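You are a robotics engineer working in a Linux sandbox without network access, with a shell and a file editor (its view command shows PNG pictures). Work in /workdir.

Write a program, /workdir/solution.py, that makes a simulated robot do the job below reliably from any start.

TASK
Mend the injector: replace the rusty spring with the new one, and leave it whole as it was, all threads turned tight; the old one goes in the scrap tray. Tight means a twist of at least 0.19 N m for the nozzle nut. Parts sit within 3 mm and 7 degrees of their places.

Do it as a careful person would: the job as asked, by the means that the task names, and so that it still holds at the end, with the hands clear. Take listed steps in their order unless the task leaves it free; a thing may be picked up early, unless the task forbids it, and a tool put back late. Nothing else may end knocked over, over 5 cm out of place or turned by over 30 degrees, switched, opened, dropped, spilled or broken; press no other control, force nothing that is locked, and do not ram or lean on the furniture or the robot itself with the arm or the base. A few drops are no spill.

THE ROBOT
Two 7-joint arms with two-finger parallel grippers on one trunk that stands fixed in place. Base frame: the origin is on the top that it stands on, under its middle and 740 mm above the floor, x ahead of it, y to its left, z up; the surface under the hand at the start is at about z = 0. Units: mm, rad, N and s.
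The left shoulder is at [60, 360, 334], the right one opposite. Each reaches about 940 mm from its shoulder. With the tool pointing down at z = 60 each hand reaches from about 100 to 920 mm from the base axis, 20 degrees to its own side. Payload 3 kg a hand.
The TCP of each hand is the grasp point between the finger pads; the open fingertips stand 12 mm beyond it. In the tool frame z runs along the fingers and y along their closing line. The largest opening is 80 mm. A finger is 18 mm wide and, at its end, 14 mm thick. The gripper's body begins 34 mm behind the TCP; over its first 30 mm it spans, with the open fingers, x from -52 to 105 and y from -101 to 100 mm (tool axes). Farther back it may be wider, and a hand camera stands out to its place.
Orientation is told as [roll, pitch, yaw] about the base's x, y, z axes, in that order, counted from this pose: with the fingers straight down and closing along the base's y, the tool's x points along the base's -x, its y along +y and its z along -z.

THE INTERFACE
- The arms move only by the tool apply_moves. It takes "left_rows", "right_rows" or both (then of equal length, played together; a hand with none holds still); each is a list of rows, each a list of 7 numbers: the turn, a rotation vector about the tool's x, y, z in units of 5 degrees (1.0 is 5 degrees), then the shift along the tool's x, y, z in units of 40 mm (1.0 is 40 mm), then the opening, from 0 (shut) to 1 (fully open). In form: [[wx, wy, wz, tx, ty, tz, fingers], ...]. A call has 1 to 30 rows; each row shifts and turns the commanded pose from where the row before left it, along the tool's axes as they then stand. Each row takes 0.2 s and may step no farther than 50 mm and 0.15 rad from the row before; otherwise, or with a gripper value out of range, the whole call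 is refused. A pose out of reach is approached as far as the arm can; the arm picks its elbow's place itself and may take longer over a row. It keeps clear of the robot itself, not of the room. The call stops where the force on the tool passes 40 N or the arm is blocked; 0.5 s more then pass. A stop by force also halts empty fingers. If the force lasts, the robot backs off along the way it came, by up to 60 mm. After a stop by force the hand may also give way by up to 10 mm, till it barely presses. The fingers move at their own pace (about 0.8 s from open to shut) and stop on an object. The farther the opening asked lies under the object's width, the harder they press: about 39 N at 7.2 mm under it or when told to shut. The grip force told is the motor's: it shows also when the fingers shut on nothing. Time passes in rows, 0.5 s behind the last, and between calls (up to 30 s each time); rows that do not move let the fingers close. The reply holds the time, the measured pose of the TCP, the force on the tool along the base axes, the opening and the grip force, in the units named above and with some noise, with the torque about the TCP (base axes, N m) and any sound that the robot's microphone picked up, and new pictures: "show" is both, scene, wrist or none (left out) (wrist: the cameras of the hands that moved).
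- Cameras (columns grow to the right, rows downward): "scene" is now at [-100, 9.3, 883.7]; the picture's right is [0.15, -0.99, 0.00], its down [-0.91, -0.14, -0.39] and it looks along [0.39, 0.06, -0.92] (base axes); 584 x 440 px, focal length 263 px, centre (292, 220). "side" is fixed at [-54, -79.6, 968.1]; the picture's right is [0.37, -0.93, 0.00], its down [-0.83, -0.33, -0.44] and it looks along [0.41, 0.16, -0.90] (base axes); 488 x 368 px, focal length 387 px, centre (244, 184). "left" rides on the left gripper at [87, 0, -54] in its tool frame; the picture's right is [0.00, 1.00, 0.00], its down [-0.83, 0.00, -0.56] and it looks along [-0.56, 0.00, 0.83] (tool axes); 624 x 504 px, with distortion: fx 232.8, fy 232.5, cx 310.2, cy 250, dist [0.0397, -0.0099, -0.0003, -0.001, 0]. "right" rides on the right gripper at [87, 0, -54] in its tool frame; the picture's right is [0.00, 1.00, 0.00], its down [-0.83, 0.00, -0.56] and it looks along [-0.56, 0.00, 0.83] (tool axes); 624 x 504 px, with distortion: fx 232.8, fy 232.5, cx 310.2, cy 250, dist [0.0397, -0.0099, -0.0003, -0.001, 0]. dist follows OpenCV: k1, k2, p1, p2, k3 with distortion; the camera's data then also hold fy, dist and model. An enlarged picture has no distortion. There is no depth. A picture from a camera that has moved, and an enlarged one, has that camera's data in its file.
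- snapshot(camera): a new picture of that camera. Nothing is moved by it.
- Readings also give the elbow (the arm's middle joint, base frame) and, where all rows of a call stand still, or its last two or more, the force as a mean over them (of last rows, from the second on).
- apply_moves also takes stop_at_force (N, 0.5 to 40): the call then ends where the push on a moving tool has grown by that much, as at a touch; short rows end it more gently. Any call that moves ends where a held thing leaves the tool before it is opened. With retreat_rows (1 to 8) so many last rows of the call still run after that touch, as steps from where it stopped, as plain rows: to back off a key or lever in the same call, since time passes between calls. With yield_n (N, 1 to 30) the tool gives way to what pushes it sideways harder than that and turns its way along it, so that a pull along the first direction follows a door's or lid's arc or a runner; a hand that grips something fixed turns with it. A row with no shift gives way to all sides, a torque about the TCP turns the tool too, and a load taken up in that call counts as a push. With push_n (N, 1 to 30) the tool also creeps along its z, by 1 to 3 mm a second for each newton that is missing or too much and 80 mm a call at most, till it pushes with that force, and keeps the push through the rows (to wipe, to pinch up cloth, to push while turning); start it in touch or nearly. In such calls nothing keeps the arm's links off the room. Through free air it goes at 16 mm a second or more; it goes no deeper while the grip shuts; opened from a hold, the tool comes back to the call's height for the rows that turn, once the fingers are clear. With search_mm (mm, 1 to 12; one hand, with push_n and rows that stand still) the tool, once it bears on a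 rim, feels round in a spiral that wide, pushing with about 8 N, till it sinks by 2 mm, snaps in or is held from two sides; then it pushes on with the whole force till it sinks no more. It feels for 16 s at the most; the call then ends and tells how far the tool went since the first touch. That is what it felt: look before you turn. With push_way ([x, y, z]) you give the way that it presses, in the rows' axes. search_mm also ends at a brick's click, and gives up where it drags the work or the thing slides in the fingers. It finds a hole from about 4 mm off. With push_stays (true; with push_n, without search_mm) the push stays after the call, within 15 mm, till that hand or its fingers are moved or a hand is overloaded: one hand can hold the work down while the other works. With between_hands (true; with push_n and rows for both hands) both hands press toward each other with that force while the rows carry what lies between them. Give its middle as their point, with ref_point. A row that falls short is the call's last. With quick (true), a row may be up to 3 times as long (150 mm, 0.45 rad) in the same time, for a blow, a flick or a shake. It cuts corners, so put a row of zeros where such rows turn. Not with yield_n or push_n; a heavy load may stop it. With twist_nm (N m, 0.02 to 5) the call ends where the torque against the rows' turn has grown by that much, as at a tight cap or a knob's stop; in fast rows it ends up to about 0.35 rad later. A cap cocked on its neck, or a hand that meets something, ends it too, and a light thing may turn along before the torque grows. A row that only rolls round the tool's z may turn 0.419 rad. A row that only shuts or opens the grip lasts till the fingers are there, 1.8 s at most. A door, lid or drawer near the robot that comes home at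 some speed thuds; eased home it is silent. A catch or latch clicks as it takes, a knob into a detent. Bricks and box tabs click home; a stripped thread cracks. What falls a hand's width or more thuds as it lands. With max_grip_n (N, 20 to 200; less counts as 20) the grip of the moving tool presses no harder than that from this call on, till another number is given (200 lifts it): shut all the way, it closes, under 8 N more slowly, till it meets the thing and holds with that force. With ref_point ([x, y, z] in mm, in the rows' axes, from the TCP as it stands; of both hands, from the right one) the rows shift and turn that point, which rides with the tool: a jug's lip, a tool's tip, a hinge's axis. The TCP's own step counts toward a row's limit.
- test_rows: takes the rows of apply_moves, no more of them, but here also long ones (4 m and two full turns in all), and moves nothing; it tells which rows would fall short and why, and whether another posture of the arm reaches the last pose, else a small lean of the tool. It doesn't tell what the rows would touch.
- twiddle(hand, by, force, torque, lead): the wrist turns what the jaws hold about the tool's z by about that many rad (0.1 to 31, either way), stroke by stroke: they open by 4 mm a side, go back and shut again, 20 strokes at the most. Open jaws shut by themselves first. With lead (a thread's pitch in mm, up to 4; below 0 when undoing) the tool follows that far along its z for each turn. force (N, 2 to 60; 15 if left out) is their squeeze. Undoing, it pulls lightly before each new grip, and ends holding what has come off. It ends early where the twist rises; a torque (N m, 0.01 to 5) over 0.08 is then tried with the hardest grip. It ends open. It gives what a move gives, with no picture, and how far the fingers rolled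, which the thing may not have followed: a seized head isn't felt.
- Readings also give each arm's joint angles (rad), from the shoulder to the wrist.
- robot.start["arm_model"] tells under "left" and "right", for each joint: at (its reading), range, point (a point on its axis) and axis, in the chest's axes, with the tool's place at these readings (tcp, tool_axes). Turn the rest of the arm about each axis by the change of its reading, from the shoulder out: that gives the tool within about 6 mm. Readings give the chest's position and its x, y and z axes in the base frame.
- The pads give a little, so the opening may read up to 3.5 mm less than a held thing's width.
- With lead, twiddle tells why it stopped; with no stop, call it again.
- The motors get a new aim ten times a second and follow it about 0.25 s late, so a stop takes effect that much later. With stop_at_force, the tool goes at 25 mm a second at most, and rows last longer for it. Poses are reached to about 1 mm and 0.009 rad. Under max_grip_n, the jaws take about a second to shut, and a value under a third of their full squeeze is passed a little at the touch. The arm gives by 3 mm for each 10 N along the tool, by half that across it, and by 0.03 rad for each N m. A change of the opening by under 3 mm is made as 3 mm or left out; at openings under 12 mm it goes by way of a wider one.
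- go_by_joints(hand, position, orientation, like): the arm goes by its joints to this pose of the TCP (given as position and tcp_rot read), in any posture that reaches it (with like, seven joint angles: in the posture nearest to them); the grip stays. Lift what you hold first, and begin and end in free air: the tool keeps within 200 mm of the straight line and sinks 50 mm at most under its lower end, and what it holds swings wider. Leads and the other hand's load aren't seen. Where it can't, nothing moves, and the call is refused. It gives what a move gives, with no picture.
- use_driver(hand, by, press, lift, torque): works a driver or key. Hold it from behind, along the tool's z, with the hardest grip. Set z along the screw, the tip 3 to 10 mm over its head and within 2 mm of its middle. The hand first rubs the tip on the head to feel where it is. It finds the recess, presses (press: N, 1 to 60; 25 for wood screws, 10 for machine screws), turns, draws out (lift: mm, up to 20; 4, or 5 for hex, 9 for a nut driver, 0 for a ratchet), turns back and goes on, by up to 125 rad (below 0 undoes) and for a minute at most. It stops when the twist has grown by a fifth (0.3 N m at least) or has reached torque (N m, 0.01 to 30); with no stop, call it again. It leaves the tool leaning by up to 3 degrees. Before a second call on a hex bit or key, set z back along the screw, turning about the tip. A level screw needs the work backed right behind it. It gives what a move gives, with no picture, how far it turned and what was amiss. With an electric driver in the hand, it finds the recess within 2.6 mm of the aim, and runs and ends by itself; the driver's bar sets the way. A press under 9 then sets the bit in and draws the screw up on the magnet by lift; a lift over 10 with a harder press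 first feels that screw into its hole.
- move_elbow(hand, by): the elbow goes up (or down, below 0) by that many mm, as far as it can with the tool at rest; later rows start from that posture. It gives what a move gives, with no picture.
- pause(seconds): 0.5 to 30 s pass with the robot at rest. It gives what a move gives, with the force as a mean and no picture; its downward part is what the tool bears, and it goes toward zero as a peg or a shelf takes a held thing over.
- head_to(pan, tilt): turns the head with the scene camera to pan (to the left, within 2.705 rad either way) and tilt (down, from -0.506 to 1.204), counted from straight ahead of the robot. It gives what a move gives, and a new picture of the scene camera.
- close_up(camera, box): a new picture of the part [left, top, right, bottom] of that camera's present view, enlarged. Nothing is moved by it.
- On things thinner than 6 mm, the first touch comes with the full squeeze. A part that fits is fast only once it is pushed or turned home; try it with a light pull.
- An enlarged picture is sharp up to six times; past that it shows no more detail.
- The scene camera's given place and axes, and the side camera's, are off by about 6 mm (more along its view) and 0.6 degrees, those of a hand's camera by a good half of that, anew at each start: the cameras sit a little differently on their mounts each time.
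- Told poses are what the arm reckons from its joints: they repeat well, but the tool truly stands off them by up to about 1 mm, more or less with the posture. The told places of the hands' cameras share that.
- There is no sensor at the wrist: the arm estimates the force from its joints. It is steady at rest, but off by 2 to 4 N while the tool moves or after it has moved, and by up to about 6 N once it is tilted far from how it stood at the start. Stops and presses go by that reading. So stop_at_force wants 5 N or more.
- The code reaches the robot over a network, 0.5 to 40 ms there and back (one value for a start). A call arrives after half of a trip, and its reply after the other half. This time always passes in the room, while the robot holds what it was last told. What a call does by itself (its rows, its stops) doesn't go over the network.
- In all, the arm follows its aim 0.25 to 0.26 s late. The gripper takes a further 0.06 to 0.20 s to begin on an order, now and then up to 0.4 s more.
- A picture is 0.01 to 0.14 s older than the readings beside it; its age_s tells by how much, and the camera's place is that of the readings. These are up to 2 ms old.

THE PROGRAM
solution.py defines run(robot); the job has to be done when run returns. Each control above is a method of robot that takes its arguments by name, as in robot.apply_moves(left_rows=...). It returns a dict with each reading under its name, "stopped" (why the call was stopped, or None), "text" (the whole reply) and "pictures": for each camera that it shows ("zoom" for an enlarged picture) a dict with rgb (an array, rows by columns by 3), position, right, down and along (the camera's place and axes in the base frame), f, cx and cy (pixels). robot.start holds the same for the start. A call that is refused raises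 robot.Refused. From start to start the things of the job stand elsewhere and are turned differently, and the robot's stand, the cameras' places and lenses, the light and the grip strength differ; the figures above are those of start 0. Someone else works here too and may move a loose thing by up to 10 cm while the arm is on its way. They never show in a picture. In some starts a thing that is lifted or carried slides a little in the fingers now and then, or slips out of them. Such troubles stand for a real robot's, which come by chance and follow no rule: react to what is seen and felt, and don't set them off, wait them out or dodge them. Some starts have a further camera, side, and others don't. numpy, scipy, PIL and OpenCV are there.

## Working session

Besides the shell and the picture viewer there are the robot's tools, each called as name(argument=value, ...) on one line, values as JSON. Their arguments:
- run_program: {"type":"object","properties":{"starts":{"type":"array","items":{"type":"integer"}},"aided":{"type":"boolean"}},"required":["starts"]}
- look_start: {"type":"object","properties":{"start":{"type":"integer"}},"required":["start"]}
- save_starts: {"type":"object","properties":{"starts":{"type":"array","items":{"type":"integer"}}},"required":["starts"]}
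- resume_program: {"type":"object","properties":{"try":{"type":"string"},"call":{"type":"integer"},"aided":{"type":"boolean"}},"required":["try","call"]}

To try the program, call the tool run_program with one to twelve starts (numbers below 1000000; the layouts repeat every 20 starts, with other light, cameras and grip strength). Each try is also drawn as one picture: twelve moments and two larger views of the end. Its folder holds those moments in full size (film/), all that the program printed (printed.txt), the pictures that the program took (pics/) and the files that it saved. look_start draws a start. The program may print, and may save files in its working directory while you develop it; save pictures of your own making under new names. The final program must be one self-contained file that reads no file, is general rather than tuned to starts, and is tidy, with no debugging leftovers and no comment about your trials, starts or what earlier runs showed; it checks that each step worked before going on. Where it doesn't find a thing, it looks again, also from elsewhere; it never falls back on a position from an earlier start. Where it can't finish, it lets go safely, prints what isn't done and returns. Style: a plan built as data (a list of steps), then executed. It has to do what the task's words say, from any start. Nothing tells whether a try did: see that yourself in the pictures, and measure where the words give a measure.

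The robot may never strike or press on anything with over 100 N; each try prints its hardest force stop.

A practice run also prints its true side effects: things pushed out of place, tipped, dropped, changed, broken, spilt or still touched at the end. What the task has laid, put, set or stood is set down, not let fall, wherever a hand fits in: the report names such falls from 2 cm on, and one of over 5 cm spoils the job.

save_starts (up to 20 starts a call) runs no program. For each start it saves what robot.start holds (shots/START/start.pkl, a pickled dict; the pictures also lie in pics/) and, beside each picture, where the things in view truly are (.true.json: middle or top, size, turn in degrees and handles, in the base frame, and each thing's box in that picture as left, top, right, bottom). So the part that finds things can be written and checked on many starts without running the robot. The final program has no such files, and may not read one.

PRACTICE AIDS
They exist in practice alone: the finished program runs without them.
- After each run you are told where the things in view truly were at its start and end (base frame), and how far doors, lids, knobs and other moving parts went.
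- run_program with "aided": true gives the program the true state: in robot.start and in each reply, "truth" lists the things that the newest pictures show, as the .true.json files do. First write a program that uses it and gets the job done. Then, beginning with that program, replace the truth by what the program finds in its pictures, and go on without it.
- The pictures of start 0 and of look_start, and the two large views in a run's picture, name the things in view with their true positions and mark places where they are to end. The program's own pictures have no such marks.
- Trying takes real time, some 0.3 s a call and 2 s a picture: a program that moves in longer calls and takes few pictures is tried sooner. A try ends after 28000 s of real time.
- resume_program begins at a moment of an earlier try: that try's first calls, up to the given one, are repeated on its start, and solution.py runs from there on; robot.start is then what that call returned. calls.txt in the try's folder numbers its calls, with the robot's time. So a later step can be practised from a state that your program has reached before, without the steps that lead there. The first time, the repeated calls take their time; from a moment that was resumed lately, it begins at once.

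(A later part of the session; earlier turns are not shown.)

```bash
cd /workdir && sed -n 284,415p src/50_job.py
```

```text
            if name not in self.solids:
                known = [solid.hull(3) for solid in self.solids.values()] + [self.leaflet.hull()]
                known += [Solid(NUT, self.centre + height * UP).hull(3) for height in (TIGHT_NUT_FOOT, NOZZLE_TIP - NUT.height)]
                self.seek(name, changed_places([view for _, view in self.overviews], views, near, known, PARTS[name].shape.height, 10))

    def confirm(self, name):
        """Whether a part is still at its place, seen from up to three sides; one that is covered counts as there."""
        foot, verdicts = self.solids[name].foot, []
        height = max(self.pile_top(foot, name) + PARTS[name].shape.height + 30, 130)
        for turn_by in (0, -110, 110):
            with suppress(NoWay):
                self.hover_over(at_height(foot, height), turn_by, 30)
                verdicts.append(self.sight(name))
                if verdicts[-1] or (verdicts == [None] and self.on_injector(name)):
                    return True
        return False not in verdicts

    def seek(self, name, places):
        best = Solid(PARTS[name].shape, places[0])
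        for place in places:
            best = best_first([best, self.inspect(name, at_height(place, TRAY_FLOOR * self.tray.covers(place)))])[0]
            if best.score > CLEARLY_SEEN - 0.05:
                break
        if best.score < SEEN - 0.05:
            raise Trouble(f"the {name} is not to be seen")
        self.solids[name] = best

    def inspect(self, name, place):
        """The part as it would best fit what is seen at a place from three sides, with its score."""
        shape, views = PARTS[name].shape, []
        for turn_by in (-110, 0, 110):
            with suppress(NoWay):
                self.hover_over(at_height(place, 130 if apart(place, self.centre) < 380 else 190), turn_by, 60)
                views.append(self.arm.look_at(np.vstack([place + RIM * (0.7 * shape.height + 18) + z * UP for z in (0, 35)])))
        if not views:
            return Solid(shape, place)
        found = recognise(views, shape, place, self.screens(name, place))
        blue = max(sample(view.colour("blue", 3.0), view.project(found.hull(-3)))[:, 0].mean() for view in views) > 0.3
        if blue != (name == "new spring") or any(np.linalg.norm(found.middle - other.middle) < 10 for other in self.solids.values()):
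            found.score = 0
        return found

    # ------------------------------------------------------------ taking

    def grips(self, name, solid, slack):
        """The opening and poses for gripping a part, and penalties by how awkward it will then be to stand it up."""
        part, lean, opening = PARTS[name], solid.lean, PARTS[name].width + slack
        if lean < 20:
            tilts = spread(min(32, part.slant - 2), 8) if solid.base < 40 else [0]
            poses = grid(*solid.middle[:2, None], part.tips, self.yaws(solid.foot, 7.5), tilts)
            penalties = 0.7 * np.abs(poses[:, 4]) + 1.2 * (poses[:, 2] - part.tips[0])
            poses[:, 2] += solid.foot[2] + tip_depth(poses[:, 4])
        elif lean > 160:
            poses = grid(*solid.at(8)[:, None], self.yaws(solid.foot), [-45, -40, -35])
            penalties = np.zeros(len(poses))
        elif slack == LENGTHWISE:
            opening = solid.shape.height + 14
            poses = grid(*solid.middle[:, None], bearing_of(solid.axis) + grid([-90, 90], spread(12, 12)).sum(1), spread(40, 10))
            poses = np.vstack([poses + [*(aside * about_z(bearing_of(solid.axis))[:2, 1]), 0, 0, 0] for aside in spread(4, 4)])
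            penalties = 0.3 * np.abs(poses[:, 4]) + 2 * apart(poses, solid.middle)
        else:
            point = solid.at(part.tips[0] + 12 if lean < 60 else part.side_grip)
            back, askew, tilts = grid([0, 180], spread(1.3 * slack - 5, 8), np.arange(-30, 51, 5)).T
            poses = np.column_stack([np.tile(point, (len(back), 1)), bearing_of(solid.axis) + back + askew, tilts])
            slant = np.abs(tilts + np.where(back, lean, -lean))
            penalties = 0.5 * slant + 60 * (slant > part.slant) + 1.2 * np.abs(askew)
        poses[:, 2] = np.maximum(poses[:, 2], solid.base + 2 + tip_depth(poses[:, 4]))
        return opening, self.arm.within_wrist(poses), penalties

    def take(self, name):
        solid = self.solids[name]
        lying = 20 <= solid.lean <= 160
        slacks = [17, 10] + [30] * lying + [LENGTHWISE] * (lying and solid.shape.height < 60)
        blocked = []
        for margin, slack in itertools.product((2.5, -1.5), slacks):
            with suppress(NoWay):
                for attempt in range(3):
                    self.arm.opening, goals, penalties = self.grips(name, self.solids[name], slack)
                    for goal in blocked:
                        penalties += 60 * (np.linalg.norm(goals - goal, axis=1) < 12)
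                    goal = goals[self.travel(goals, penalties, 45, margin)]
                    before = self.solids[name]
                    if self.sight(name) is False and not self.confirm(name):
                        raise Lost(f"the {name} is not where it was")
                    shift = self.solids[name].middle - before.middle
                    if np.linalg.norm(shift) < 3 and np.abs(goal + 45 * RISE - self.arm.pose).max() < 1:
                        goal[:2] += shift[:2]
                        self.go(goal + 45 * RISE)
                        if self.guarded(goal, step=5) and self.pull(name):
                            return
                        self.let_go()
                        blocked.append(goal)
            if len(blocked) > 3:
                break
        if self.solids[name].base > 40:
            raise Trouble(f"the {name} could not be taken")
        self.rake(name)

    def pull(self, name):
        """Grip a part and draw it straight up, clear of what it stood on; tells whether it came."""
        solid = self.bound_for = self.solids[name]
        self.hold = solid.held_in(self.arm.position, self.arm.axes).squared()
        self.arm.set_fingers(0)
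        self.held = name
        clear = self.arm.raised(self.arm.pose[2] + self.pile_top(at_height(solid.middle, solid.base)) - solid.base + 18)
        came = any(self.guarded(clear, step=5, force=20) for attempt in range(2))
        if came:
            self.sight_held()
        return came

    def rake(self, name):
        """Push a part that cannot be gripped out into the open with the fingertips."""
        solid = self.solids.pop(name)
        blocks, radius, strokes = self.blocks(), solid.shape.radius, []
        for bearing in bearing_of(solid.axis) + np.arange(0, 360, 90):
            way = about_z(bearing)[:, 0]
            lengths = np.arange(0, 131, 10)
            hulls = solid.hull() + lengths[:, None, None] * way
            room = np.min([block.distance(hulls).min(1) for block in blocks if block is not self.tray], 0)
            room = np.where(np.minimum.accumulate(room) < min(room[0], 10) - 3, -np.inf, room)
            extent = ((solid.middle - solid.hull()) @ way).max()
            rolls = solid.lean > 60 and extent < radius + 1
            for back, tilt, behind in grid([0, 180], [0, 15, 30], [1.2, 0.85, 0.55, 0.1][:4 if rolls else 1]):
                corner = solid.middle - behind * extent * way
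                corner[2] = solid.base + (3 if behind > 1 else radius * (1 + np.sqrt(1 - behind ** 2)) - 1)
                tcp = corner + tip_depth(tilt) * UP - (9 * np.cos(np.radians(tilt)) - 12 * np.sin(np.radians(tilt))) * way
                strokes.append([*tcp, bearing + back, -tilt if back else tilt, *(lengths[room.argmax()] * way), 0, 0,
                                40 * (1.2 - behind) - 1.5 * min(room.max() - room[0], 90)])
        starts, shifts, penalties = np.split(np.array(strokes), [5, 10], axis=1)
        starts = self.arm.within_wrist(starts)
        self.arm.opening = max(solid.shape.height - 45, 0)
        ends = self.arm.rate(starts + shifts, np.zeros(len(starts)), self.tool_points(), blocks, 45, 2.5)[0]
```

```bash
cd /workdir && cat src/00_head.py src/15_shape.py src/20_view.py src/25_fit.py
```

```text
"""Mend the injector: strip it, swap the rusty spring for the new one, build it up again.

Lengths are in mm, forces in N; yaw and tilt of the hand are in degrees.
"""
import itertools
from collections import Counter
from contextlib import suppress
from dataclasses import dataclass, field
from typing import Callable

import cv2
import numpy as np
from scipy.optimize import least_squares
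from scipy.spatial.transform import Rotation

UP = np.array([0.0, 0.0, 1.0])
RISE = np.array([0.0, 0.0, 1.0, 0.0, 0.0])
FINGERS_DOWN = np.diag([-1.0, 1.0, -1.0])
RIM = np.array([[np.cos(angle), np.sin(angle), 0] for angle in np.radians(np.arange(0, 360, 15))])
SAFE_HEIGHT = 350.0


class Trouble(Exception):
    """A step cannot be finished."""


class Lost(Trouble):
    """A part is not where it was believed to be."""


class NoWay(Trouble):
    """The arm cannot get there without touching something."""


def unit(vector):
    return vector / np.linalg.norm(vector, axis=-1, keepdims=True)


def turn(vector):
    return cv2.Rodrigues(np.asarray(vector, float))[0]


def turn_of(matrix):
    return Rotation.from_matrix(matrix).as_rotvec()


def about_z(degrees):
    return turn(np.radians(degrees) * UP)


def turn_between(start, end):
    axis = np.cross(start, end)
    size = np.linalg.norm(axis)
    return turn(axis / size * np.arctan2(size, start @ end)) if size > 1e-9 else np.eye(3)


def bearing_of(vector):
    return np.degrees(np.arctan2(vector[..., 1], vector[..., 0]))


def wrapped(degrees):
    return (degrees + 180) % 360 - 180


def apart(points, point):
    """Distance as seen from above."""
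    return np.linalg.norm(points[..., :2] - point[..., :2], axis=-1)


def at_height(point, z):
    return np.array([point[0], point[1], z], float)


def grid(*axes):
    return np.stack(np.meshgrid(*axes, indexing="ij"), -1).reshape(-1, len(axes)).astype(float)


def spread(reach, step):
    count = int(round(reach / step))
    return np.arange(-count, count + 1) * float(step)


@dataclass
class Shape:
    """A turned part: its outer profile and further visible rings, as (height, radius), and the leans it can rest at."""

    profile: list
    marks: list = field(default_factory=list)
    unseen: list = field(default_factory=list)
    rests: tuple = (0, 90, 180)

    @property
    def height(self):
        return self.profile[-1][0]

    @property
    def radius(self):
        return max(radius for _, radius in self.profile)

    def outline(self, eye, pitch=1.0):
        """Points and tangents of the edges seen from eye, all in the part's own frame."""
        points, tangents = [], []
        for z, radius in self.profile + self.marks:
            if (z, radius) not in self.unseen:
                angles = np.linspace(0, 2 * np.pi, max(8, int(2 * np.pi * radius / pitch)), endpoint=False)
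                cos, sin = np.cos(angles), np.sin(angles)
                points.append(np.column_stack([radius * cos, radius * sin, z + 0 * cos]))
                tangents.append(np.column_stack([-sin, cos, 0 * cos]))
        for (low, radius), (high, above) in zip(self.profile, self.profile[1:]):
            if radius == above and high - low > 3 and np.hypot(*eye[:2]) > 1.5 * radius:
                heights = np.arange(low + 0.5, high, pitch * 0.6)
                for side in (-1, 1):
                    angle = np.arctan2(eye[1], eye[0]) + side * np.arccos(radius / np.hypot(*eye[:2]))
                    points.append(radius * np.array([np.cos(angle), np.sin(angle), 0]) + heights[:, None] * UP)
                    tangents.append(np.tile(UP, (len(heights), 1)))
        points, tangents = np.vstack(points), np.vstack(tangents)
        rays = points[:, None] + np.geomspace(0.5, 100, 36)[:, None] * unit(eye - points)[:, None]
        seen = ~self.holds(rays, -0.1).any(1)
        return points[seen], tangents[seen]

    def holds(self, points, margin=0.0):
        heights, radii = np.array(self.profile).T
        radius = np.interp(points[..., 2], heights + 1e-6 * np.arange(len(heights)), radii, -9, -9)
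        return np.hypot(points[..., 0], points[..., 1]) < radius + margin

    def resting(self, place):
        """The ways in which it can stand or lie with its middle over a place."""
        for lean in np.radians(self.rests):
            for bearing in RIM if np.sin(lean) > 0.1 else RIM[:1]:
                axis = np.sin(lean) * bearing + np.cos(lean) * UP
                solid = Solid(self, place - self.height / 2 * axis, axis)
                yield Solid(self, solid.foot + (place[2] - solid.base) * UP, axis)


BODY = Shape([(0, 18), (14.7, 18), (16, 17), (16, 15), (26.6, 15), (28, 13.6), (28, 4.6), (34.5, 4.6), (36, 3.4)])
SPRING = Shape([(0, 10), (30, 10)], marks=[(0, 5.6), (30, 5.6)], rests=(0, 90))
SEAT = Shape([(0, 3.6), (1, 4.6), (6, 4.6), (6, 10), (12.6, 10), (14, 8.7), (14, 3), (28.4, 3), (30, 1.8)],
             rests=(0, 44, 90, 114))
CAGE = Shape([(0, 14), (47.3, 14), (48, 13.4)], marks=[(18.2, 14), (22, 14), (39.5, 14), (40.4, 14), (48, 4.7)])
NOZZLE = Shape([(0, 13), (12.7, 13), (14, 12), (14, 5), (34, 5), (36, 3.6), (36, 1.5), (39, 0.6)],
               marks=[(8.4, 13)], rests=(0, 90, 111))
NUT = Shape([(0, 18.5), (43, 18.5), (43, 19.2), (72, 19.2), (72, 18.5), (79, 18.5), (81, 16.5)],
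            marks=[(72.8, 18.5), (75.3, 18.5), (81, 7)], unseen=[(43, 18.5), (43, 19.2), (72, 19.2), (72, 18.5)])


@dataclass
class Solid:
    """A shape at a place: the middle of its foot and the direction of its axis."""

    shape: Shape
    foot: np.ndarray
    axis: np.ndarray = field(default_factory=UP.copy)
    score: float = 0.0

    def at(self, height):
        return self.foot + height * self.axis

    @property
    def middle(self):
        return self.at(self.shape.height / 2)

    @property
    def top(self):
        return self.at(self.shape.height)

    @property
    def base(self):
        """The height of its lowest point."""
        lean = np.radians(self.lean)
        return self.foot[2] + min(z * np.cos(lean) - radius * np.sin(lean) for z, radius in self.shape.profile)

    @property
    def lean(self):
        return np.degrees(np.arccos(np.clip(self.axis[2], -1, 1)))

    def hull(self, margin=0.0):
        """Points on a cylinder around it."""
        rim = RIM[::2] @ turn_between(UP, self.axis).T * (self.shape.radius + margin)
        return np.vstack([self.at(height) + rim for height in np.linspace(-margin, self.shape.height + margin, 4)])

    def holds(self, points):
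        return self.shape.holds((points - self.foot) @ turn_between(UP, self.axis), -0.2)

    def outline(self, view, others=(), pitch=1.0):
        """Points and tangents of the edges that neither other solids nor the fingers hide."""
        axes = turn_between(UP, self.axis)
        points, tangents = self.shape.outline((view.origin - self.foot) @ axes, pitch)
        points, tangents = self.foot + points @ axes.T, tangents @ axes.T
        rays = points[:, None] + np.geomspace(0.7, 110, 40)[:, None] * unit(view.origin - points)[:, None]
        hidden = view.in_hand(rays)
        for other in others:
            hidden |= other.holds(rays)
        seen = ~hidden.any(1) & view.inside(view.project(points))
        return points[seen], tangents[seen]

    def held_in(self, tcp, axes):
        """A copy in the frame of a tool."""
        return Solid(self.shape, (self.foot - tcp) @ axes, self.axis @ axes)

    def carried(self, tcp, axes):
        """A copy, from the frame of a tool back in that of the base."""
        return Solid(self.shape, tcp + axes @ self.foot, axes @ self.axis)

    def squared(self):
        """In the frame of a tool: as the closing pads turn and centre it, side on or end on."""
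        if abs(self.axis[1]) > 0.75:
            return Solid(self.shape, self.foot - self.middle * [0, 1, 0], self.axis)
        height = np.clip(-self.foot @ self.axis, 0, self.shape.height)
        axis = unit(self.axis * [1, 0, 1])
        return Solid(self.shape, self.at(height) * [1, 0, 1] - height * axis, axis)

    def moved(self, pivot, axes, change):
        """A copy, shifted and turned about the pivot along the given axes."""
        spin = turn(axes @ change[3:])
        return Solid(self.shape, pivot + spin @ (self.foot - pivot) + axes @ change[:3], spin @ self.axis)

# ---------------------------------------------------------------- pictures

COLOURS = {"red": (8, -5.6, -0.5), "yellow": (-3.6, 3, -0.1), "blue": (-3.5, -3.5, 0.0), "pale": (0, -4, 1.1)}


def sample(image, pixels):
    """Bilinear values of an image at pixels (..., 2); zero outside."""
    flat = pixels.reshape(-1, 2).astype(np.float32)
    count = len(flat)
    flat = np.pad(flat, ((0, -count % 1024), (0, 0))).reshape(-1, 1024, 2)
    values = cv2.remap(image, flat, None, cv2.INTER_LINEAR)
    return values.reshape(-1, *image.shape[2:])[:count].reshape(*pixels.shape[:-1], *image.shape[2:])


def smooth(image, size):
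    return cv2.GaussianBlur(image, (0, 0), size)


class View:
    """A picture with its camera; mount is the camera's measured shift and turn on its bracket."""

    def __init__(self, picture, mount=None):
        self.picture = picture
        self.rgb = picture.get("rgb")
        self.focal = np.array([picture["f"], picture.get("fy", picture["f"])])
        self.centre = np.array([picture["cx"], picture["cy"]]) - 0.5
        self.dist = picture.get("dist")
        self.maps = {}
        self.tcp = self.tool_axes = self.gap = None
        self.remount(np.zeros(6) if mount is None else mount)

    def remount(self, mount):
        axes = np.array([self.picture[key] for key in ("right", "down", "along")], float)
        self.origin = self.picture["position"] + mount[:3] @ axes
        self.axes = turn(mount[3:]) @ axes

    def depth(self, points):
        return (points - self.origin) @ self.axes[2]

    def project(self, points):
        local = (points - self.origin) @ self.axes.T
        flat = local[..., :2] / np.maximum(local[..., 2:], 1.0)
        if self.dist is not None:
            k1, k2, p1, p2 = self.dist[:4]
            x, y = flat[..., 0], flat[..., 1]
            square = np.minimum(x * x + y * y, 4.0)
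            bulge = 1 + k1 * square + k2 * square ** 2
            flat = np.stack([x * bulge + 2 * p1 * x * y + p2 * (square + 2 * x * x),
                             y * bulge + 2 * p2 * x * y + p1 * (square + 2 * y * y)], -1)
        return flat * self.focal + self.centre

    def inside(self, pixels, border=3):
        size = np.array(self.rgb.shape[1::-1])
        return ((pixels > border) & (pixels < size - 1 - border)).all(-1)

    def in_hand(self, points):
        """Which points lie in the fingers or the body of the hand that carries this camera."""
        if self.tcp is None:
            return np.zeros(points.shape[:-1], bool)
        x, y, z = np.moveaxis((points - self.tcp) @ self.tool_axes, -1, 0)
        depth, back = np.abs(y) - self.gap / 2, np.clip(-5 - z, 0, 20)
        finger = (np.abs(x) < 10 + 0.1 * back) & (z < 13) & (depth > 0.3 * back - 0.5) & (depth < 15 + 0.8 * back)
        return finger | ((z < -33) & (np.abs(x) < 22))

    def normals(self, points, tangents):
        along = unit(self.project(points + 0.05 * tangents) - self.project(points) + 1e-12)
        return np.stack([-along[..., 1], along[..., 0]], -1)

    def colour(self, name, blur):
        """How much each pixel is of a colour, from 0 to 1, and whether it shows the room rather than the hand."""
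        if (name, blur) not in self.maps:
            red, green, blue = np.moveaxis(np.log(self.rgb.astype(np.float32) + 15), 2, 0)
            by_warmth, by_gold, level = COLOURS[name]
            share = np.clip(by_warmth * (red - green) + by_gold * (green - blue) + level, 0, 1)
            valid = self.room_mask()
            self.maps[name, blur] = np.dstack([smooth(share, blur) * valid, valid])
        return self.maps[name, blur]

    def room_mask(self):
        valid = np.ones(self.rgb.shape[:2], np.float32)
        if self.tcp is not None:
            valid[max(0, int(self.project(self.tcp + 16 * self.tool_axes[:, 2])[1])):] = 0
        return valid

    def laid_on(self, points, hulls=()):
        """The logarithm of the colour at points of the bench, and whether they are in sight beside the hulls."""
        valid = self.room_mask()
        for hull in hulls:
            cv2.fillConvexPoly(valid, cv2.convexHull(self.project(hull).round().astype(np.int32)), 0)
        pixels = self.project(points)
        return np.log(sample(self.rgb.astype(np.float32), pixels) + 15), (sample(valid, pixels) > 0.99) & (self.depth(points) > 0)

    def tensor(self):
        """Edge strength, in units of the picture's grain, and the doubled direction of its gradient."""
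        if "tensor" not in self.maps:
            soft = smooth(np.log(self.rgb.astype(np.float32) + 25), 1.1)
            dx = cv2.Scharr(soft, -1, 1, 0) / 32
            dy = cv2.Scharr(soft, -1, 0, 1) / 32
            tone = np.eye(3, dtype=np.float32) * 2 - 0.4
            dx, dy = dx @ tone, dy @ tone
            double = np.dstack([(dx * dx - dy * dy).sum(2), 2 * (dx * dy).sum(2)])
            energy = np.linalg.norm(double, axis=2) + 1e-12
            grain = max(0.012, 2.0 * np.sqrt(np.median(energy)))
            self.maps["tensor"] = np.sqrt(energy) / grain, double / energy[..., None]
        return self.maps["tensor"]

    def edges(self, blur):
        """Thinned edges, spread over about so many pixels, as doubled directions."""
        if "thin" not in self.maps:
            strength, double = self.tensor()
            angle = 0.5 * np.arctan2(double[..., 1], double[..., 0])
            across = np.dstack([np.cos(angle), np.sin(angle)])
            here = np.dstack(np.meshgrid(*map(np.arange, self.rgb.shape[1::-1])))
            crest = (strength >= sample(strength, here + across)) & (strength >= sample(strength, here - across))
            weight = crest * strength ** 2 / (1 + strength ** 2)
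            self.maps["thin"] = (double * weight[..., None]).astype(np.float32)
        if blur not in self.maps:
            wide = smooth(self.maps["thin"], blur) * (2.5 * blur)
            self.maps[blur] = wide / np.maximum(1.0, np.linalg.norm(wide, axis=2, keepdims=True))
        return self.maps[blur]

    def support(self, points, normals, blur):
        """How well edges of the picture lie on model points (..., n, 3), from 0 to 1 for each."""
        double = np.stack([normals[..., 0] ** 2 - normals[..., 1] ** 2, 2 * normals[..., 0] * normals[..., 1]], -1)
        return (sample(self.edges(blur), self.project(points)) * double).sum(-1)

    def nearest_edges(self, pixels, normals, reach):
        """Distance along each normal to the best edge that runs the right way, and its weight."""
        strength, double = self.tensor()
        steps = spread(reach + 1, 0.5)
        line = pixels[:, None] + steps[:, None] * normals[:, None]
        wanted = np.stack([normals[:, 0] ** 2 - normals[:, 1] ** 2, 2 * normals[:, 0] * normals[:, 1]], -1)
        agree = (sample(double, line) * wanted[:, None]).sum(-1)[:, 1:-1]
        value = sample(strength, line)
        before, middle, after = value[:, :-2], value[:, 1:-1], value[:, 2:]
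        weight = (middle > before) * (middle >= after) * np.clip(3 * agree - 2, 0, 1) * middle ** 2 / (1 + middle ** 2)
        best = np.argmax(weight * np.exp(-(steps[1:-1] / reach) ** 2 * 1.5), 1)
        rows = np.arange(len(pixels))
        around = sample(strength, line[rows, best + 1][:, None] + spread(1, 1)[:, None] * normals[:, None])
        bend = np.minimum(around[:, 0] - 2 * around[:, 1] + around[:, 2], -1e-6)
        shift = np.clip(0.5 * (around[:, 0] - around[:, 2]) / bend, -0.6, 0.6)
        return steps[best + 1] + shift, weight[rows, best]



def shifted(points, pivot, axes, changes):
    """Points (n, 3) under each of the changes (m, 6), as Solid.moved makes them."""
    spins = Rotation.from_rotvec(changes[:, 3:] @ axes.T).as_matrix()
    return (points - pivot) @ spins.swapaxes(1, 2) + (pivot + changes[:, :3] @ axes.T)[:, None]


def fit(views, guess, span, doubt, pivot=None, axes=np.eye(3), others=()):
    """Lay the outline of a solid on the edges of pictures.

    The three shifts and three turns are searched as far as span and then refined, each held to the
    guess as firmly as its doubt says. The result carries the share of the outline that was found.
    """
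    pivot = guess.top if pivot is None else pivot
    span, doubt = np.array(span, float), np.array(doubt, float)
    pixel = max(view.depth(guess.middle) / view.focal[0] for view in views)
    lever = np.array([1, 1, 1] + [max(np.linalg.norm(guess.hull() - pivot, axis=1))] * 3)
    change = np.zeros(6)

    def outlines(pitch):
        for view in views:
            points, tangents = guess.moved(pivot, axes, change).outline(view, others, pitch)
            if len(points) > 8:
                yield view, points, view.normals(points, tangents)

    reach = span * lever
    step = max(1.5 * pixel, (np.prod(2 * reach[reach > 0]) / 2500) ** (1 / np.count_nonzero(reach)))
    while True:
        changes = grid(*[spread(far, step) for far in reach]) / lever
        scores = -1e-6 * np.linalg.norm(changes, axis=1)
        for view, points, normals in outlines(max(1.5, step)):
            trials = shifted(points, pivot + axes @ change[:3], axes, changes)
            scores += view.support(trials, normals, max(1.5, round(0.6 * step / pixel))).sum(1)
        change = change + changes[scores.argmax()]
        if step < 3 * pixel:
            break
        reach, step = np.minimum(reach, 1.5 * step), step / 2.5

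    probes = np.vstack([np.zeros(6), np.diag(0.05 / lever)])
    for window in (5, 4, 3, 2.5, 2):
        stiffness, pull = np.diag(doubt ** -2), -change / doubt ** 2
        for view, points, normals in outlines(0.8):
            pixels = view.project(shifted(points, pivot + axes @ change[:3], axes, probes))
            rates = ((pixels[1:] - pixels[0]) * normals).sum(2).T / (0.05 / lever)
            offsets, weights = view.nearest_edges(pixels[0], normals, window)
            weights = weights / (1 + (2.5 * offsets / window) ** 2) * 60 / len(points)
            stiffness, pull = stiffness + (rates.T * weights) @ rates, pull + rates.T @ (weights * offsets)
        change = change + np.linalg.solve(stiffness, pull)
    found = guess.moved(pivot, axes, change)
    supports = [view.support(points, normals, 1.5) for view, points, normals in outlines(0.8)]
    found.score = sum(map(np.sum, supports)) / max(sum(map(len, supports)), 60)
    return found


def calibrate(views, seen, height):
    """The camera's mount and the place of a point at a known height, from its places in the axes of several views."""
    def misses(values):
        parts = [values[:6] / [4, 4, 6, 0.008, 0.008, 0.008]]
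        for view, local in zip(views, seen):
            view.remount(values[:6])
            miss = view.axes @ (np.array([*values[6:], height]) - view.origin) - local
            along = unit(local) * (miss @ unit(local))
            parts.append((miss - along) / 0.3 + along / (0.006 * np.linalg.norm(local)))
        return np.concatenate(parts)

    result = least_squares(misses, [0] * 6 + list((views[0].origin + seen[0] @ views[0].axes)[:2]), loss="soft_l1", f_scale=2.0)
    return result.x[:6], np.array([*result.x[6:], height])


def recognise(views, shape, place, others):
    """The way of resting near a place, on the bench or on something low, that agrees best with the views."""
    shifts = area(np.zeros(2), 12 + shape.height / 3, 1.5)
    guesses = []
    for guess in shape.resting(place):
        scores = np.zeros(len(shifts))
        for view in views:
            points, tangents = guess.outline(view, pitch=2.0)
            if len(points):
                blur = max(1.5, round(1.1 * view.focal[0] / view.depth(place)))
                scores += view.support(points + shifts[:, None], view.normals(points, tangents), blur).mean(1)
        guesses.append(Solid(shape, guess.foot + shifts[scores.argmax()], guess.axis, scores.max()))
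    found = best_first([fit(views, guess, [2, 2, 0, 0, 0, 0.12], [2, 2, 0.5, 0.03, 0.03, 0.15], guess.middle, others=others)
                        for guess in best_first(guesses)[:6]])
    if found[0].score > 0.65:
        return found[0]
    propped = [fit(views, Solid(shape, guess.foot + 6 * UP, guess.axis), [6, 6, 9, 0, 0.35, 0.25], [6, 6, 9, 0.1, 0.3, 0.25],
                   guess.middle + 6 * UP, about_z(bearing_of(guess.axis)), others) for guess in found[:4]]
    return best_first(found + [solid for solid in propped if solid.score > found[0].score + 0.1 and solid.base > -2.5])[0]


def best_first(solids):
    return sorted(solids, key=lambda solid: -solid.score)
```

```bash
cd /workdir && cat src/27_search.py src/30_room.py src/40_arm.py
```

```text
MAP_PITCH = 2.0


def frame(half_x, half_y, z):
    """Points round a level rectangle."""
    parts = np.linspace(-0.8, 0.8, 4)
    return np.vstack([grid([-half_x, half_x], parts * half_y, [z]), grid(parts * half_x, [-half_y, half_y], [z])])


def on_leaflet(across, up):
    """Points in the plane of the leaflet, from the middle of its lower edge."""
    return grid(across, up) @ np.array([[1, 0, 0], [0, 0.5, 0.866]])


# A pattern is a list of (colour, points that have it, points that lack it); all its entries have to hold.
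STAND_FROM_AFAR = [("red", 25 * RIM[::3] + 35 * UP, 110 * RIM[::2]),
                   ("yellow", grid([0], [0], [110, 125, 140]), 60 * RIM[::3] + 125 * UP)]
STAND_PATTERN = [("red", np.vstack([frame(52, 30, 9), grid([-36, 36], [-17, 17], [57])]), frame(61, 39, 4))]
TRAY_PATTERN = [("yellow", frame(62, 47, 24), np.vstack([frame(74, 59, 24), frame(36, 22, 4)]))]
SPRING_PATTERN = [("blue", np.vstack([8 * RIM[::4] + 28 * UP, 6 * RIM[::8] + 12 * UP]), 30 * RIM[::3] + 15 * UP)]
LEAFLET_PATTERN = [("pale", on_leaflet(spread(190, 38), [9]), grid(spread(190, 38), [-9], [0]))] + [
    ("pale", on_leaflet([side * 203], spread(50, 20) + 70), on_leaflet([side * 218], spread(50, 20) + 70))
    for side in (-1, 1)]


def placed(points, places):
    """Points (n, 3) put at places (m, 3) of x, y and yaw."""
    cos, sin = np.cos(np.radians(places[:, 2:])), np.sin(np.radians(places[:, 2:]))
    x, y, z = points.T
    return np.stack([places[:, :1] + cos * x - sin * y, places[:, 1:2] + sin * x + cos * y, z + 0 * cos], -1)


def pattern_score(views, pattern, places, blur):
    scores = []
    for colour, *groups in pattern:
        shares = []
        for points in (placed(group, places) for group in groups):
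            sums = sum(sample(view.colour(colour, blur), view.project(points)).mean(1) for view in views)
            shares.append(sums[:, 0] / np.maximum(sums[:, 1], 0.5))
        scores.append(shares[0] - shares[1])
    return np.min(scores, 0) * 0.6 + np.mean(scores, 0) * 0.4


def search(views, pattern, places, steps):
    """The place (x, y, yaw) at which a pattern shows best, refined from a coarse grid, and its score."""
    scores = np.concatenate([pattern_score(views, pattern, part, max(steps[0] / 4, 1.0))
                             for part in np.array_split(places, len(places) // 8000 + 1)])
    places, around = places[np.argsort(-scores)[:40]], grid(*[spread(step > 0, 1) * step for step in steps])
    for part in (0.6, 0.35, 0.2, 0.1):
        places = (places[:, None] + part * around).reshape(-1, 3)
        scores = pattern_score(views, pattern, places, 1.0)
        places = places[np.argsort(-scores)[:40]]
    return places[0], scores.max()


def area(centre, reach, step, yaws=(0,)):
    places = grid(spread(reach, step), spread(reach, step), yaws)
    return places[np.hypot(*places[:, :2].T) <= reach] + at_height(centre, 0)


def bench_grid(centre, reach):
    ticks = spread(reach, MAP_PITCH)
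    return (grid(ticks, ticks, [0]) + at_height(centre, 0)).reshape(len(ticks), len(ticks), 3)


def bare_spots(views, centre, reach, room):
    """Spots near centre around which two views agree on flat wood for that much room, and the room of each."""
    points = bench_grid(centre, reach + room)
    layers = []
    for view in views:
        logs, seen = view.laid_on(points)
        tint = smooth(-np.diff(logs, axis=2), 1.5)
        wooden = seen & (np.abs(tint - np.median(tint[seen], 0)).max(2) < 0.12)
        layers.append((smooth(logs[..., 1], 1.3) - smooth(logs[..., 1], 5), wooden))
    bare = np.zeros(points.shape[:2], bool)
    for (first, wooden), (second, also) in itertools.combinations(layers, 2):
        product, power = smooth(2 * first * second, 5), smooth(first ** 2 + second ** 2, 5)
        bare |= wooden & also & (product + 1e-4 > 0.5 * (power + 1e-4))
    bare = cv2.medianBlur(bare.astype(np.uint8), 5)
    free = cv2.distanceTransform(np.pad(bare, 1), cv2.DIST_L2, 3)[1:-1, 1:-1] * MAP_PITCH
    points, free = points[::5, ::5], free[::5, ::5]
    return points[free > room], free[free > room]


def changed_places(before, after, near, known, size, count):
    """Patches of about a size where views from the same poses differ most, leaving out the known hulls."""
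    points = bench_grid(near, 640)
    total, weight = np.zeros((2, *points.shape[:2]))
    for old, new in zip(before, after):
        (old_logs, old_seen), (new_logs, new_seen) = old.laid_on(points), new.laid_on(points, known)
        seen = old_seen & new_seen
        change = smooth(np.clip(new_logs - old_logs, -2, 2) * seen[..., None], 1.2)
        change -= cv2.medianBlur((change * 60 + 128.5).astype(np.uint8), 2 * (size // 2) + 15) / 60 - 128 / 60
        amount = np.abs(change[..., 1]) + 2.5 * np.abs(np.diff(change, axis=2)).sum(2)
        total += np.sqrt(np.minimum(amount, 1.0)) * seen
        weight += seen
    distance = np.linalg.norm(points - at_height(near, 0), axis=2)
    scores = smooth(total / np.maximum(weight + 0.3, 1.0), size / 9) / (1 + distance / 600)
    places = []
    for _ in range(count):
        places.append(points.reshape(-1, 3)[scores.argmax()])
        scores[np.linalg.norm(points - places[-1], axis=2) < 20 + size / 3] = 0
    return places


# ---------------------------------------------------------------- kinematics and clearance

def hand_axes(poses):
    """Tool axes, as columns, of poses (x, y, z, yaw, tilt); the tilt is about the closing line."""
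    angles = poses[..., 3:].reshape(-1, 2)
    return (Rotation.from_euler("ZY", angles, degrees=True).as_matrix() @ FINGERS_DOWN).reshape(*poses.shape[:-1], 3, 3)


class Chain:
    """Kinematics of one arm, for many postures at once."""

    def __init__(self, start, hand):
        model = start["arm_model"][hand]
        chest, chest_axes = np.array(start["chest position"]), np.array(start["chest axes"])
        self.at, self.range = np.array(model["at"]), np.array(model["range"])
        self.points = chest + np.array(model["point"]) @ chest_axes
        self.axes = unit(np.array(model["axis"]) @ chest_axes)
        self.tcp = chest + np.array(model["tcp"]) @ chest_axes
        self.tool_axes = (np.array(model["tool_axes"]) @ chest_axes).T
        self.shoulder = self.points[0]
        self.side = np.sign(self.shoulder[1])
        self.sense = np.sign(self.axes[0, 2])

    def frames(self, joints):
        """Points and axes of the joints, and place and axes of the tool."""
        spin, shift = np.tile(np.eye(3), (len(joints), 1, 1)), np.zeros((len(joints), 3))
        points, axes = [], []
        for point, axis, angle in zip(self.points, self.axes, (joints - self.at).T):
            points.append(spin @ point + shift)
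            axes.append(spin @ axis)
            spin = spin @ Rotation.from_rotvec(angle[:, None] * axis).as_matrix()
            shift = points[-1] - spin @ point
        return np.stack(points, 1), np.stack(axes, 1), spin @ self.tcp + shift, spin @ self.tool_axes

    def follow(self, joints, paths):
        """Postures along paths (n, m, 5) by least joint motion, and the worst miss on each path."""
        joints = np.broadcast_to(joints, (len(paths), 7))
        postures, worst = [], np.zeros(len(paths))
        for poses in paths.swapaxes(0, 1):
            wanted = hand_axes(poses)
            for _ in range(6):
                points, axes, tcp, tool = self.frames(joints)
                miss = np.hstack([(poses[:, :3] - tcp) / 300, turn_of(wanted @ tool.swapaxes(1, 2))])
                if np.quantile(np.abs(miss).max(1), 0.9) < 1e-3:
                    break
                rates = np.concatenate([np.cross(axes, tcp[:, None] - points) / 300, axes], 2)
                pull = np.linalg.solve(rates.swapaxes(1, 2) @ rates + 1e-3 * np.eye(6), miss[..., None])
                joints = joints + np.clip((rates @ pull)[..., 0], -0.4, 0.4)
            postures.append(joints)
            worst = np.maximum(worst, 300 * np.linalg.norm(miss, axis=1))
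        return np.stack(postures, 1), worst

    def slack(self, joints):
        """Angle left before a joint meets its end or the elbow stands straight."""
        ends = np.minimum(joints - self.range[:, 0], self.range[:, 1] - joints).min(-1)
        return np.minimum(ends, joints[..., 3] - 0.55)

    def balls(self, joints):
        """Centres (n, k, 3) and radii of balls that cover the links from the elbow to the flange."""
        points, axes, tcp, tool = self.frames(joints)
        elbow, wrist, inner, up = points[:, 3], points[:, 5], -self.side * axes[:, 5], -tool[..., 2]
        balls = [(wrist + part * (elbow - wrist), 65) for part in np.linspace(0, 1, 9)]
        balls += [(wrist + part * (elbow - wrist) + 80 * inner, 55) for part in (0, 0.12, 0.24, 0.36)]
        balls += [(tcp + 207 * up, 55), ((tcp + 207 * up + wrist) / 2, 55), (tcp + 150 * up, 50)]
        return np.stack([centre for centre, _ in balls], 1), np.array([radius for _, radius in balls])


def skin(xs, ys, zs, pitch):
    """Points on the faces of a box."""
    lines = [np.linspace(low, high, int(np.ceil((high - low) / pitch)) + 1) for low, high in (xs, ys, zs)]
    points = grid(*lines)
    return points[((points == points.min(0)) | (points == points.max(0))).any(1)]


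HAND_SKIN = np.vstack([
    skin((-20, 20), (-104, 101), (-47, -34), 14),
    skin((-24, 24), (-104, 101), (-112, -60), 26),
    skin((-52, -30), (-16, 16), (-82, -45), 16),
    [[x, y, z] for y in (-13, 0, 13) for x, z in ((45, -80), (60, -72), (72, -62), (84, -55), (95, -48), (107, -68))],
    skin((-34, 34), (-90, 90), (-150, -110), 30),
    48 * RIM[::2] - 105 * UP,
])


def finger_skin(gap):
    one = np.vstack([skin((-9, 9), (0, 14), (-5, 12), 9), skin((-10, 10), (6, 27), (-34, -20), 11)]) + [0, gap / 2, 0]
    return np.vstack([one, one * [1, -1, 1]])


@dataclass
class Block:
    """An obstacle: an upright box with rounded corners whose front may lean back.

    One that is marked as work is known closely: less room will do, and the hand may go straight down into it.
    """

    centre: np.ndarray
    top: float
    half: tuple = (0.0, 0.0)
    radius: float = 0.0
    yaw: float = 0.0
    lean: float = 0.0
    under: float = -1000.0
    work: bool = False

    def distance(self, points):
        local = (points[..., :2] - self.centre[:2]) @ about_z(self.yaw)[:2, :2]
        back = 0.5 * self.lean * np.minimum(points[..., 2], self.top)
        along, across = np.abs(local[..., 0]) - self.half[0], np.abs(local[..., 1] - back) - self.half[1] + back
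        height = np.maximum(points[..., 2] - self.top, self.under - points[..., 2])
        return outside(outside(along, across) - self.radius, height)

    def holds(self, points):
        return self.distance(points) < -2

    def covers(self, points):
        return self.distance(points * [1, 1, 0]) < 0

    def hull(self):
        corners = grid([-self.half[0], self.half[0]], [-self.half[1], self.half[1]], [0, self.top])
        corners[:, 1] += (corners[:, 1] < 0) * self.lean * corners[:, 2]
        return at_height(self.centre, 0) + corners @ about_z(self.yaw).T


TRUNK = [Block(np.array([-70, 0]), 950, radius=60), Block(np.array([-20, 0]), 150, (25, 0), 45)]


def outside(first, second):
    return np.hypot(np.maximum(first, 0), np.maximum(second, 0)) + np.minimum(np.maximum(first, second), 0)


def clearance(chain, postures, paths, tool_points, blocks, upright):
    """Least distance of the arm, the hand and its load from the bench and the blocks along each path."""
    poses = paths.reshape(-1, 5)
    centres, radii = chain.balls(postures.reshape(-1, 7))
    points = np.hstack([centres, poses[:, None, :3] + np.vstack([HAND_SKIN, tool_points]) @ hand_axes(poses).swapaxes(1, 2)])
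    radii = np.pad(radii, (0, points.shape[1] - len(radii)))
    lowest = points[..., 2] - radii
    least = lowest[:, :-len(tool_points) if upright else None].min(1)
    for block in blocks:
        near = lowest < block.top + 35
        near[:, len(centres[0]):] &= (block.distance(poses[:, :3]) < 220)[:, None]
        if upright and block.work:
            near[block.covers(poses[:, :3])] = False
        rows, columns = np.nonzero(near)
        np.minimum.at(least, rows, (block.distance(points[rows, columns]) - radii[columns]) * (1.6 if block.work else 1))
    return least.reshape(paths.shape[:2]).min(1)


def crowding(distance):
    return 400 / np.clip(distance + 2, 5, 37) - 400 / 37 + 12 * np.clip(3 - distance, 0, 6)


def routes(start, goals, hover, height):
    """Corners of ways that go straight up to at least the height, across, and straight down to each goal."""
    corners = np.stack([np.tile(start, (len(goals), 1))] * 2 + [goals] * 2, 1)
    corners[:, 2, 2] += hover
    corners[:, 1:3, 2] = np.maximum(corners[:, 1:3, 2], height)
    return corners


def legs_of(corners):
    return [np.linspace(corners[:, leg], corners[:, leg + 1], count + 1)[1:].swapaxes(0, 1)
            for leg, count in enumerate((6, 20, 9))]


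# ---------------------------------------------------------------- one arm

GRIP_FORCE = 40


class Arm:
    """Moves one hand through poses (x, y, z, yaw, tilt) and takes pictures with its camera."""

    def __init__(self, robot, hand):
        self.robot, self.hand = robot, hand
        self.chain = Chain(robot.start, hand)
        self.reply = robot.start
        self.opening = 80.0
        self.pose = np.zeros(5)
        self.resync()
        self.lens = {key: value for key, value in robot.start["pictures"][hand].items() if key != "rgb"}
        self.lens_size = np.array(robot.start["pictures"][hand]["rgb"].shape[1::-1])
        told = View(self.lens)
        self.camera_place, self.camera_axes = (told.origin - self.position) @ self.axes, told.axes @ self.axes
        self.mount = np.zeros(6)

    def reading(self, name):
        return np.array(self.reply[f"{self.hand}_{name}"], float)

    @property
    def position(self):
        return self.reading("position")

    @property
    def axes(self):
        return Rotation.from_euler("xyz", self.reading("tcp_rot")).as_matrix() @ FINGERS_DOWN

    @property
    def joints(self):
        return self.reading("joint angles")

    @property
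    def gap(self):
        return float(self.reading("finger_gap"))

    def resync(self):
        """Take the measured pose for the commanded one."""
        self.aim = self.position, self.axes
        closing, along = self.axes[:, 1], self.axes[:, 2]
        yaw = self.pose[3] + wrapped(bearing_of(closing) - 90 - self.pose[3])
        tilt = np.degrees(np.arctan2(-along @ about_z(yaw)[:, 0], -along[2]))
        self.pose = np.array([*self.position, yaw, tilt])

    def send(self, rows, **options):
        self.reply = self.robot.apply_moves(**{f"{self.hand}_rows": np.array(rows, float).tolist()}, **options)

    def move(self, *corners, step=40.0, **options):
        """Go along straight lines through the corners; tells whether the last one was reached."""
        poses = [self.pose]
        for corner in corners:
            way = corner - poses[-1]
            count = np.ceil(max(np.linalg.norm(way[:3]) / step, np.linalg.norm(way[3:]) / 7.5) - 1e-3)
            poses += list(np.linspace(poses[-1], corner, int(count) + 1)[1:])
        poses = poses[1:] + [np.array(corners[-1], float)] * 2
        for first in range(0, len(poses), 30):
            rows = []
            for self.pose in poses[first:first + 30]:
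                (place, axes), self.aim = self.aim, (self.pose[:3], hand_axes(self.pose))
                spin = np.degrees(turn_of(axes.T @ self.aim[1])) / 5
                rows.append([*spin, *((self.aim[0] - place) @ axes / 40), self.opening / 80])
            wrist, yaw = self.joints[6], poses[first][3]
            self.send(rows, **options)
            if self.reply["stopped"] or "out of reach" in self.reply["text"]:
                self.pose = np.array([*self.position, yaw + self.chain.sense * np.degrees(wrist - self.joints[6]), 0])
                self.resync()
                return False
        if not options:
            self.correct_aim()
        return True

    def correct_aim(self):
        """In free air, a lasting miss means that the commanded pose is not the one believed."""
        miss, twist = self.position - self.aim[0], turn_of(self.axes @ self.aim[1].T)
        self.aim = (self.aim[0] + miss * (1.0 if np.linalg.norm(miss) > 1.2 else 0.35),
                    turn(twist * (1.0 if np.linalg.norm(twist) > 0.012 else 0.25)) @ self.aim[1])

    def raised(self, z):
        return np.array([*self.pose[:2], z, *self.pose[3:]])

    def set_fingers(self, opening):
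        self.opening = opening
        self.send([[0, 0, 0, 0, 0, 0, opening / 80]] * 3, max_grip_n=GRIP_FORCE)

    def raise_elbow(self):
        """Bring an elbow that has drifted aside back over the line from the shoulder to the wrist; tells whether it had."""
        shoulder, elbow, wrist = self.chain.frames(self.joints[None])[0][0, [0, 3, 5]]
        drifted = abs((elbow - shoulder) @ unit(np.cross(UP, wrist - shoulder))) > 70
        if drifted:
            self.reply = self.robot.move_elbow(hand=self.hand, by=200)
        return drifted

    def twiddle(self, **options):
        wrist = self.joints[6]
        self.reply = self.robot.twiddle(hand=self.hand, **options)
        self.pose[3] += self.chain.sense * np.degrees(wrist - self.joints[6])
        self.resync()

    def middle_yaw(self, point):
        """The yaw over point at which the wrist is about in the middle of its range."""
        return bearing_of(point - self.chain.shoulder) - np.degrees(self.chain.sense * self.chain.range[6].mean())

    def within_wrist(self, poses):
        """The same poses, with yaws that lie within half a turn of the wrist's middle."""
        middle = self.middle_yaw(poses[:, :3])
        return np.column_stack([poses[:, :3], middle + wrapped(poses[:, 3] - middle), poses[:, 4]])

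    def stow(self, away_from):
        """Swing up and out, leaning away from a point."""
        way, side = self.chain.shoulder - away_from, self.chain.side
        end = side * np.clip(side * np.arctan2(way[1], way[0]) % (2 * np.pi), np.radians(90), np.radians(135))
        self.move(self.raised(max(self.pose[2], SAFE_HEIGHT + 70)))
        for bearing in np.linspace(self.joints[0], self.chain.sense * end, 4)[1:]:
            joints = np.array([bearing, 0.1, 0, 1.5, 0, 1.54, 0])
            _, _, tcp, tool = self.chain.frames(joints[None])
            angles = Rotation.from_matrix(tool[0] @ FINGERS_DOWN).as_euler("xyz")
            self.reply = self.robot.go_by_joints(hand=self.hand, position=tcp[0].tolist(), orientation=angles.tolist(),
                                                 like=joints.tolist())
        self.pose[3] = np.degrees(end)
        self.resync()

    def bulk(self, resting):
        """The base and shoulder as obstacles, and for a resting arm the rest of it."""
        shoulder = self.chain.shoulder
        blocks = [Block(shoulder - [40, 0, 0], 25, (40, 10), 80), Block(shoulder, 140, radius=72),
                  Block(shoulder, 400, radius=63 if resting else 130)]
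        if resting:
            blocks.append(Block(shoulder, 900, (0, 70), 65, self.chain.sense * np.degrees(self.joints[0]), under=250))
        return blocks

    def view(self, picture):
        view = View(picture, self.mount)
        told = View(picture)
        view.tool_axes = told.axes.T @ self.camera_axes
        view.tcp = told.origin - view.tool_axes @ self.camera_place
        view.gap = self.gap
        return view

    def look(self):
        return self.view(self.robot.snapshot(camera=self.hand)["pictures"][self.hand])

    def look_at(self, points):
        """An enlarged picture that holds all the points."""
        right, down, along = self.camera_axes @ self.axes.T
        lens = dict(self.lens, position=self.position + self.axes @ self.camera_place, right=right, down=down, along=along)
        pixels = View(lens, self.mount).project(points)
        half = np.clip((np.ptp(pixels, axis=0) / self.lens_size).max() / 2, 1 / 12, 0.5) * self.lens_size
        middle = np.clip((pixels.min(0) + pixels.max(0)) / 2, half, self.lens_size - half)
        box = [int(round(edge)) for edge in (*(middle - half), *(middle + half))]
        return self.view(self.robot.close_up(camera=self.hand, box=box)["pictures"]["zoom"])

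    def rate(self, goals, penalties, tool_points, blocks, hover, margin):
        """The cost of the best free way to each goal, infinite where there is none, and that way's corners."""
        costs, best = np.full(len(goals), np.inf), np.zeros((len(goals), 4, 5))
        least_slack = np.clip(self.chain.slack(self.joints) - 0.06, 0.0, 0.12)
        floor, level = sorted([self.pose[2], goals[:, 2].min() + hover])
        for height in [floor, level] + [level + more for more in (30, 70, 130, 210, 300) if level + more < 420]:
            chosen = np.nonzero(penalties + 0.08 * (height - level) < costs.min() + 15)[0]
            ways = routes(self.pose, goals[chosen], hover, height)
            cost = (penalties[chosen] + 0.04 * np.abs(ways[:, 3, 3] - self.pose[3])
                    + 0.08 * (ways[:, 1:3, 2].mean(1) - floor))
            joints = np.tile(self.joints, (len(chosen), 1))
            for leg, needed in enumerate((-np.inf, margin + 5, margin)):
                if not len(chosen):
                    break
                paths = legs_of(ways)[leg]
                postures, miss = self.chain.follow(joints, paths)
                room = clearance(self.chain, postures, paths, tool_points, blocks, upright=leg != 1)
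                fine = (miss < 3) & (self.chain.slack(postures).min(1) > least_slack) & (room > needed)
                cost += crowding(room)
                chosen, ways, cost, joints = chosen[fine], ways[fine], cost[fine], postures[fine, -1]
            cost += 60 * np.maximum(0.45 - self.chain.slack(joints), 0) + 2 * np.abs(joints[:, 6] - self.chain.range[6].mean())
            better = cost < costs[chosen]
            costs[chosen[better]], best[chosen[better]] = cost[better], ways[better]
        return costs, best
```

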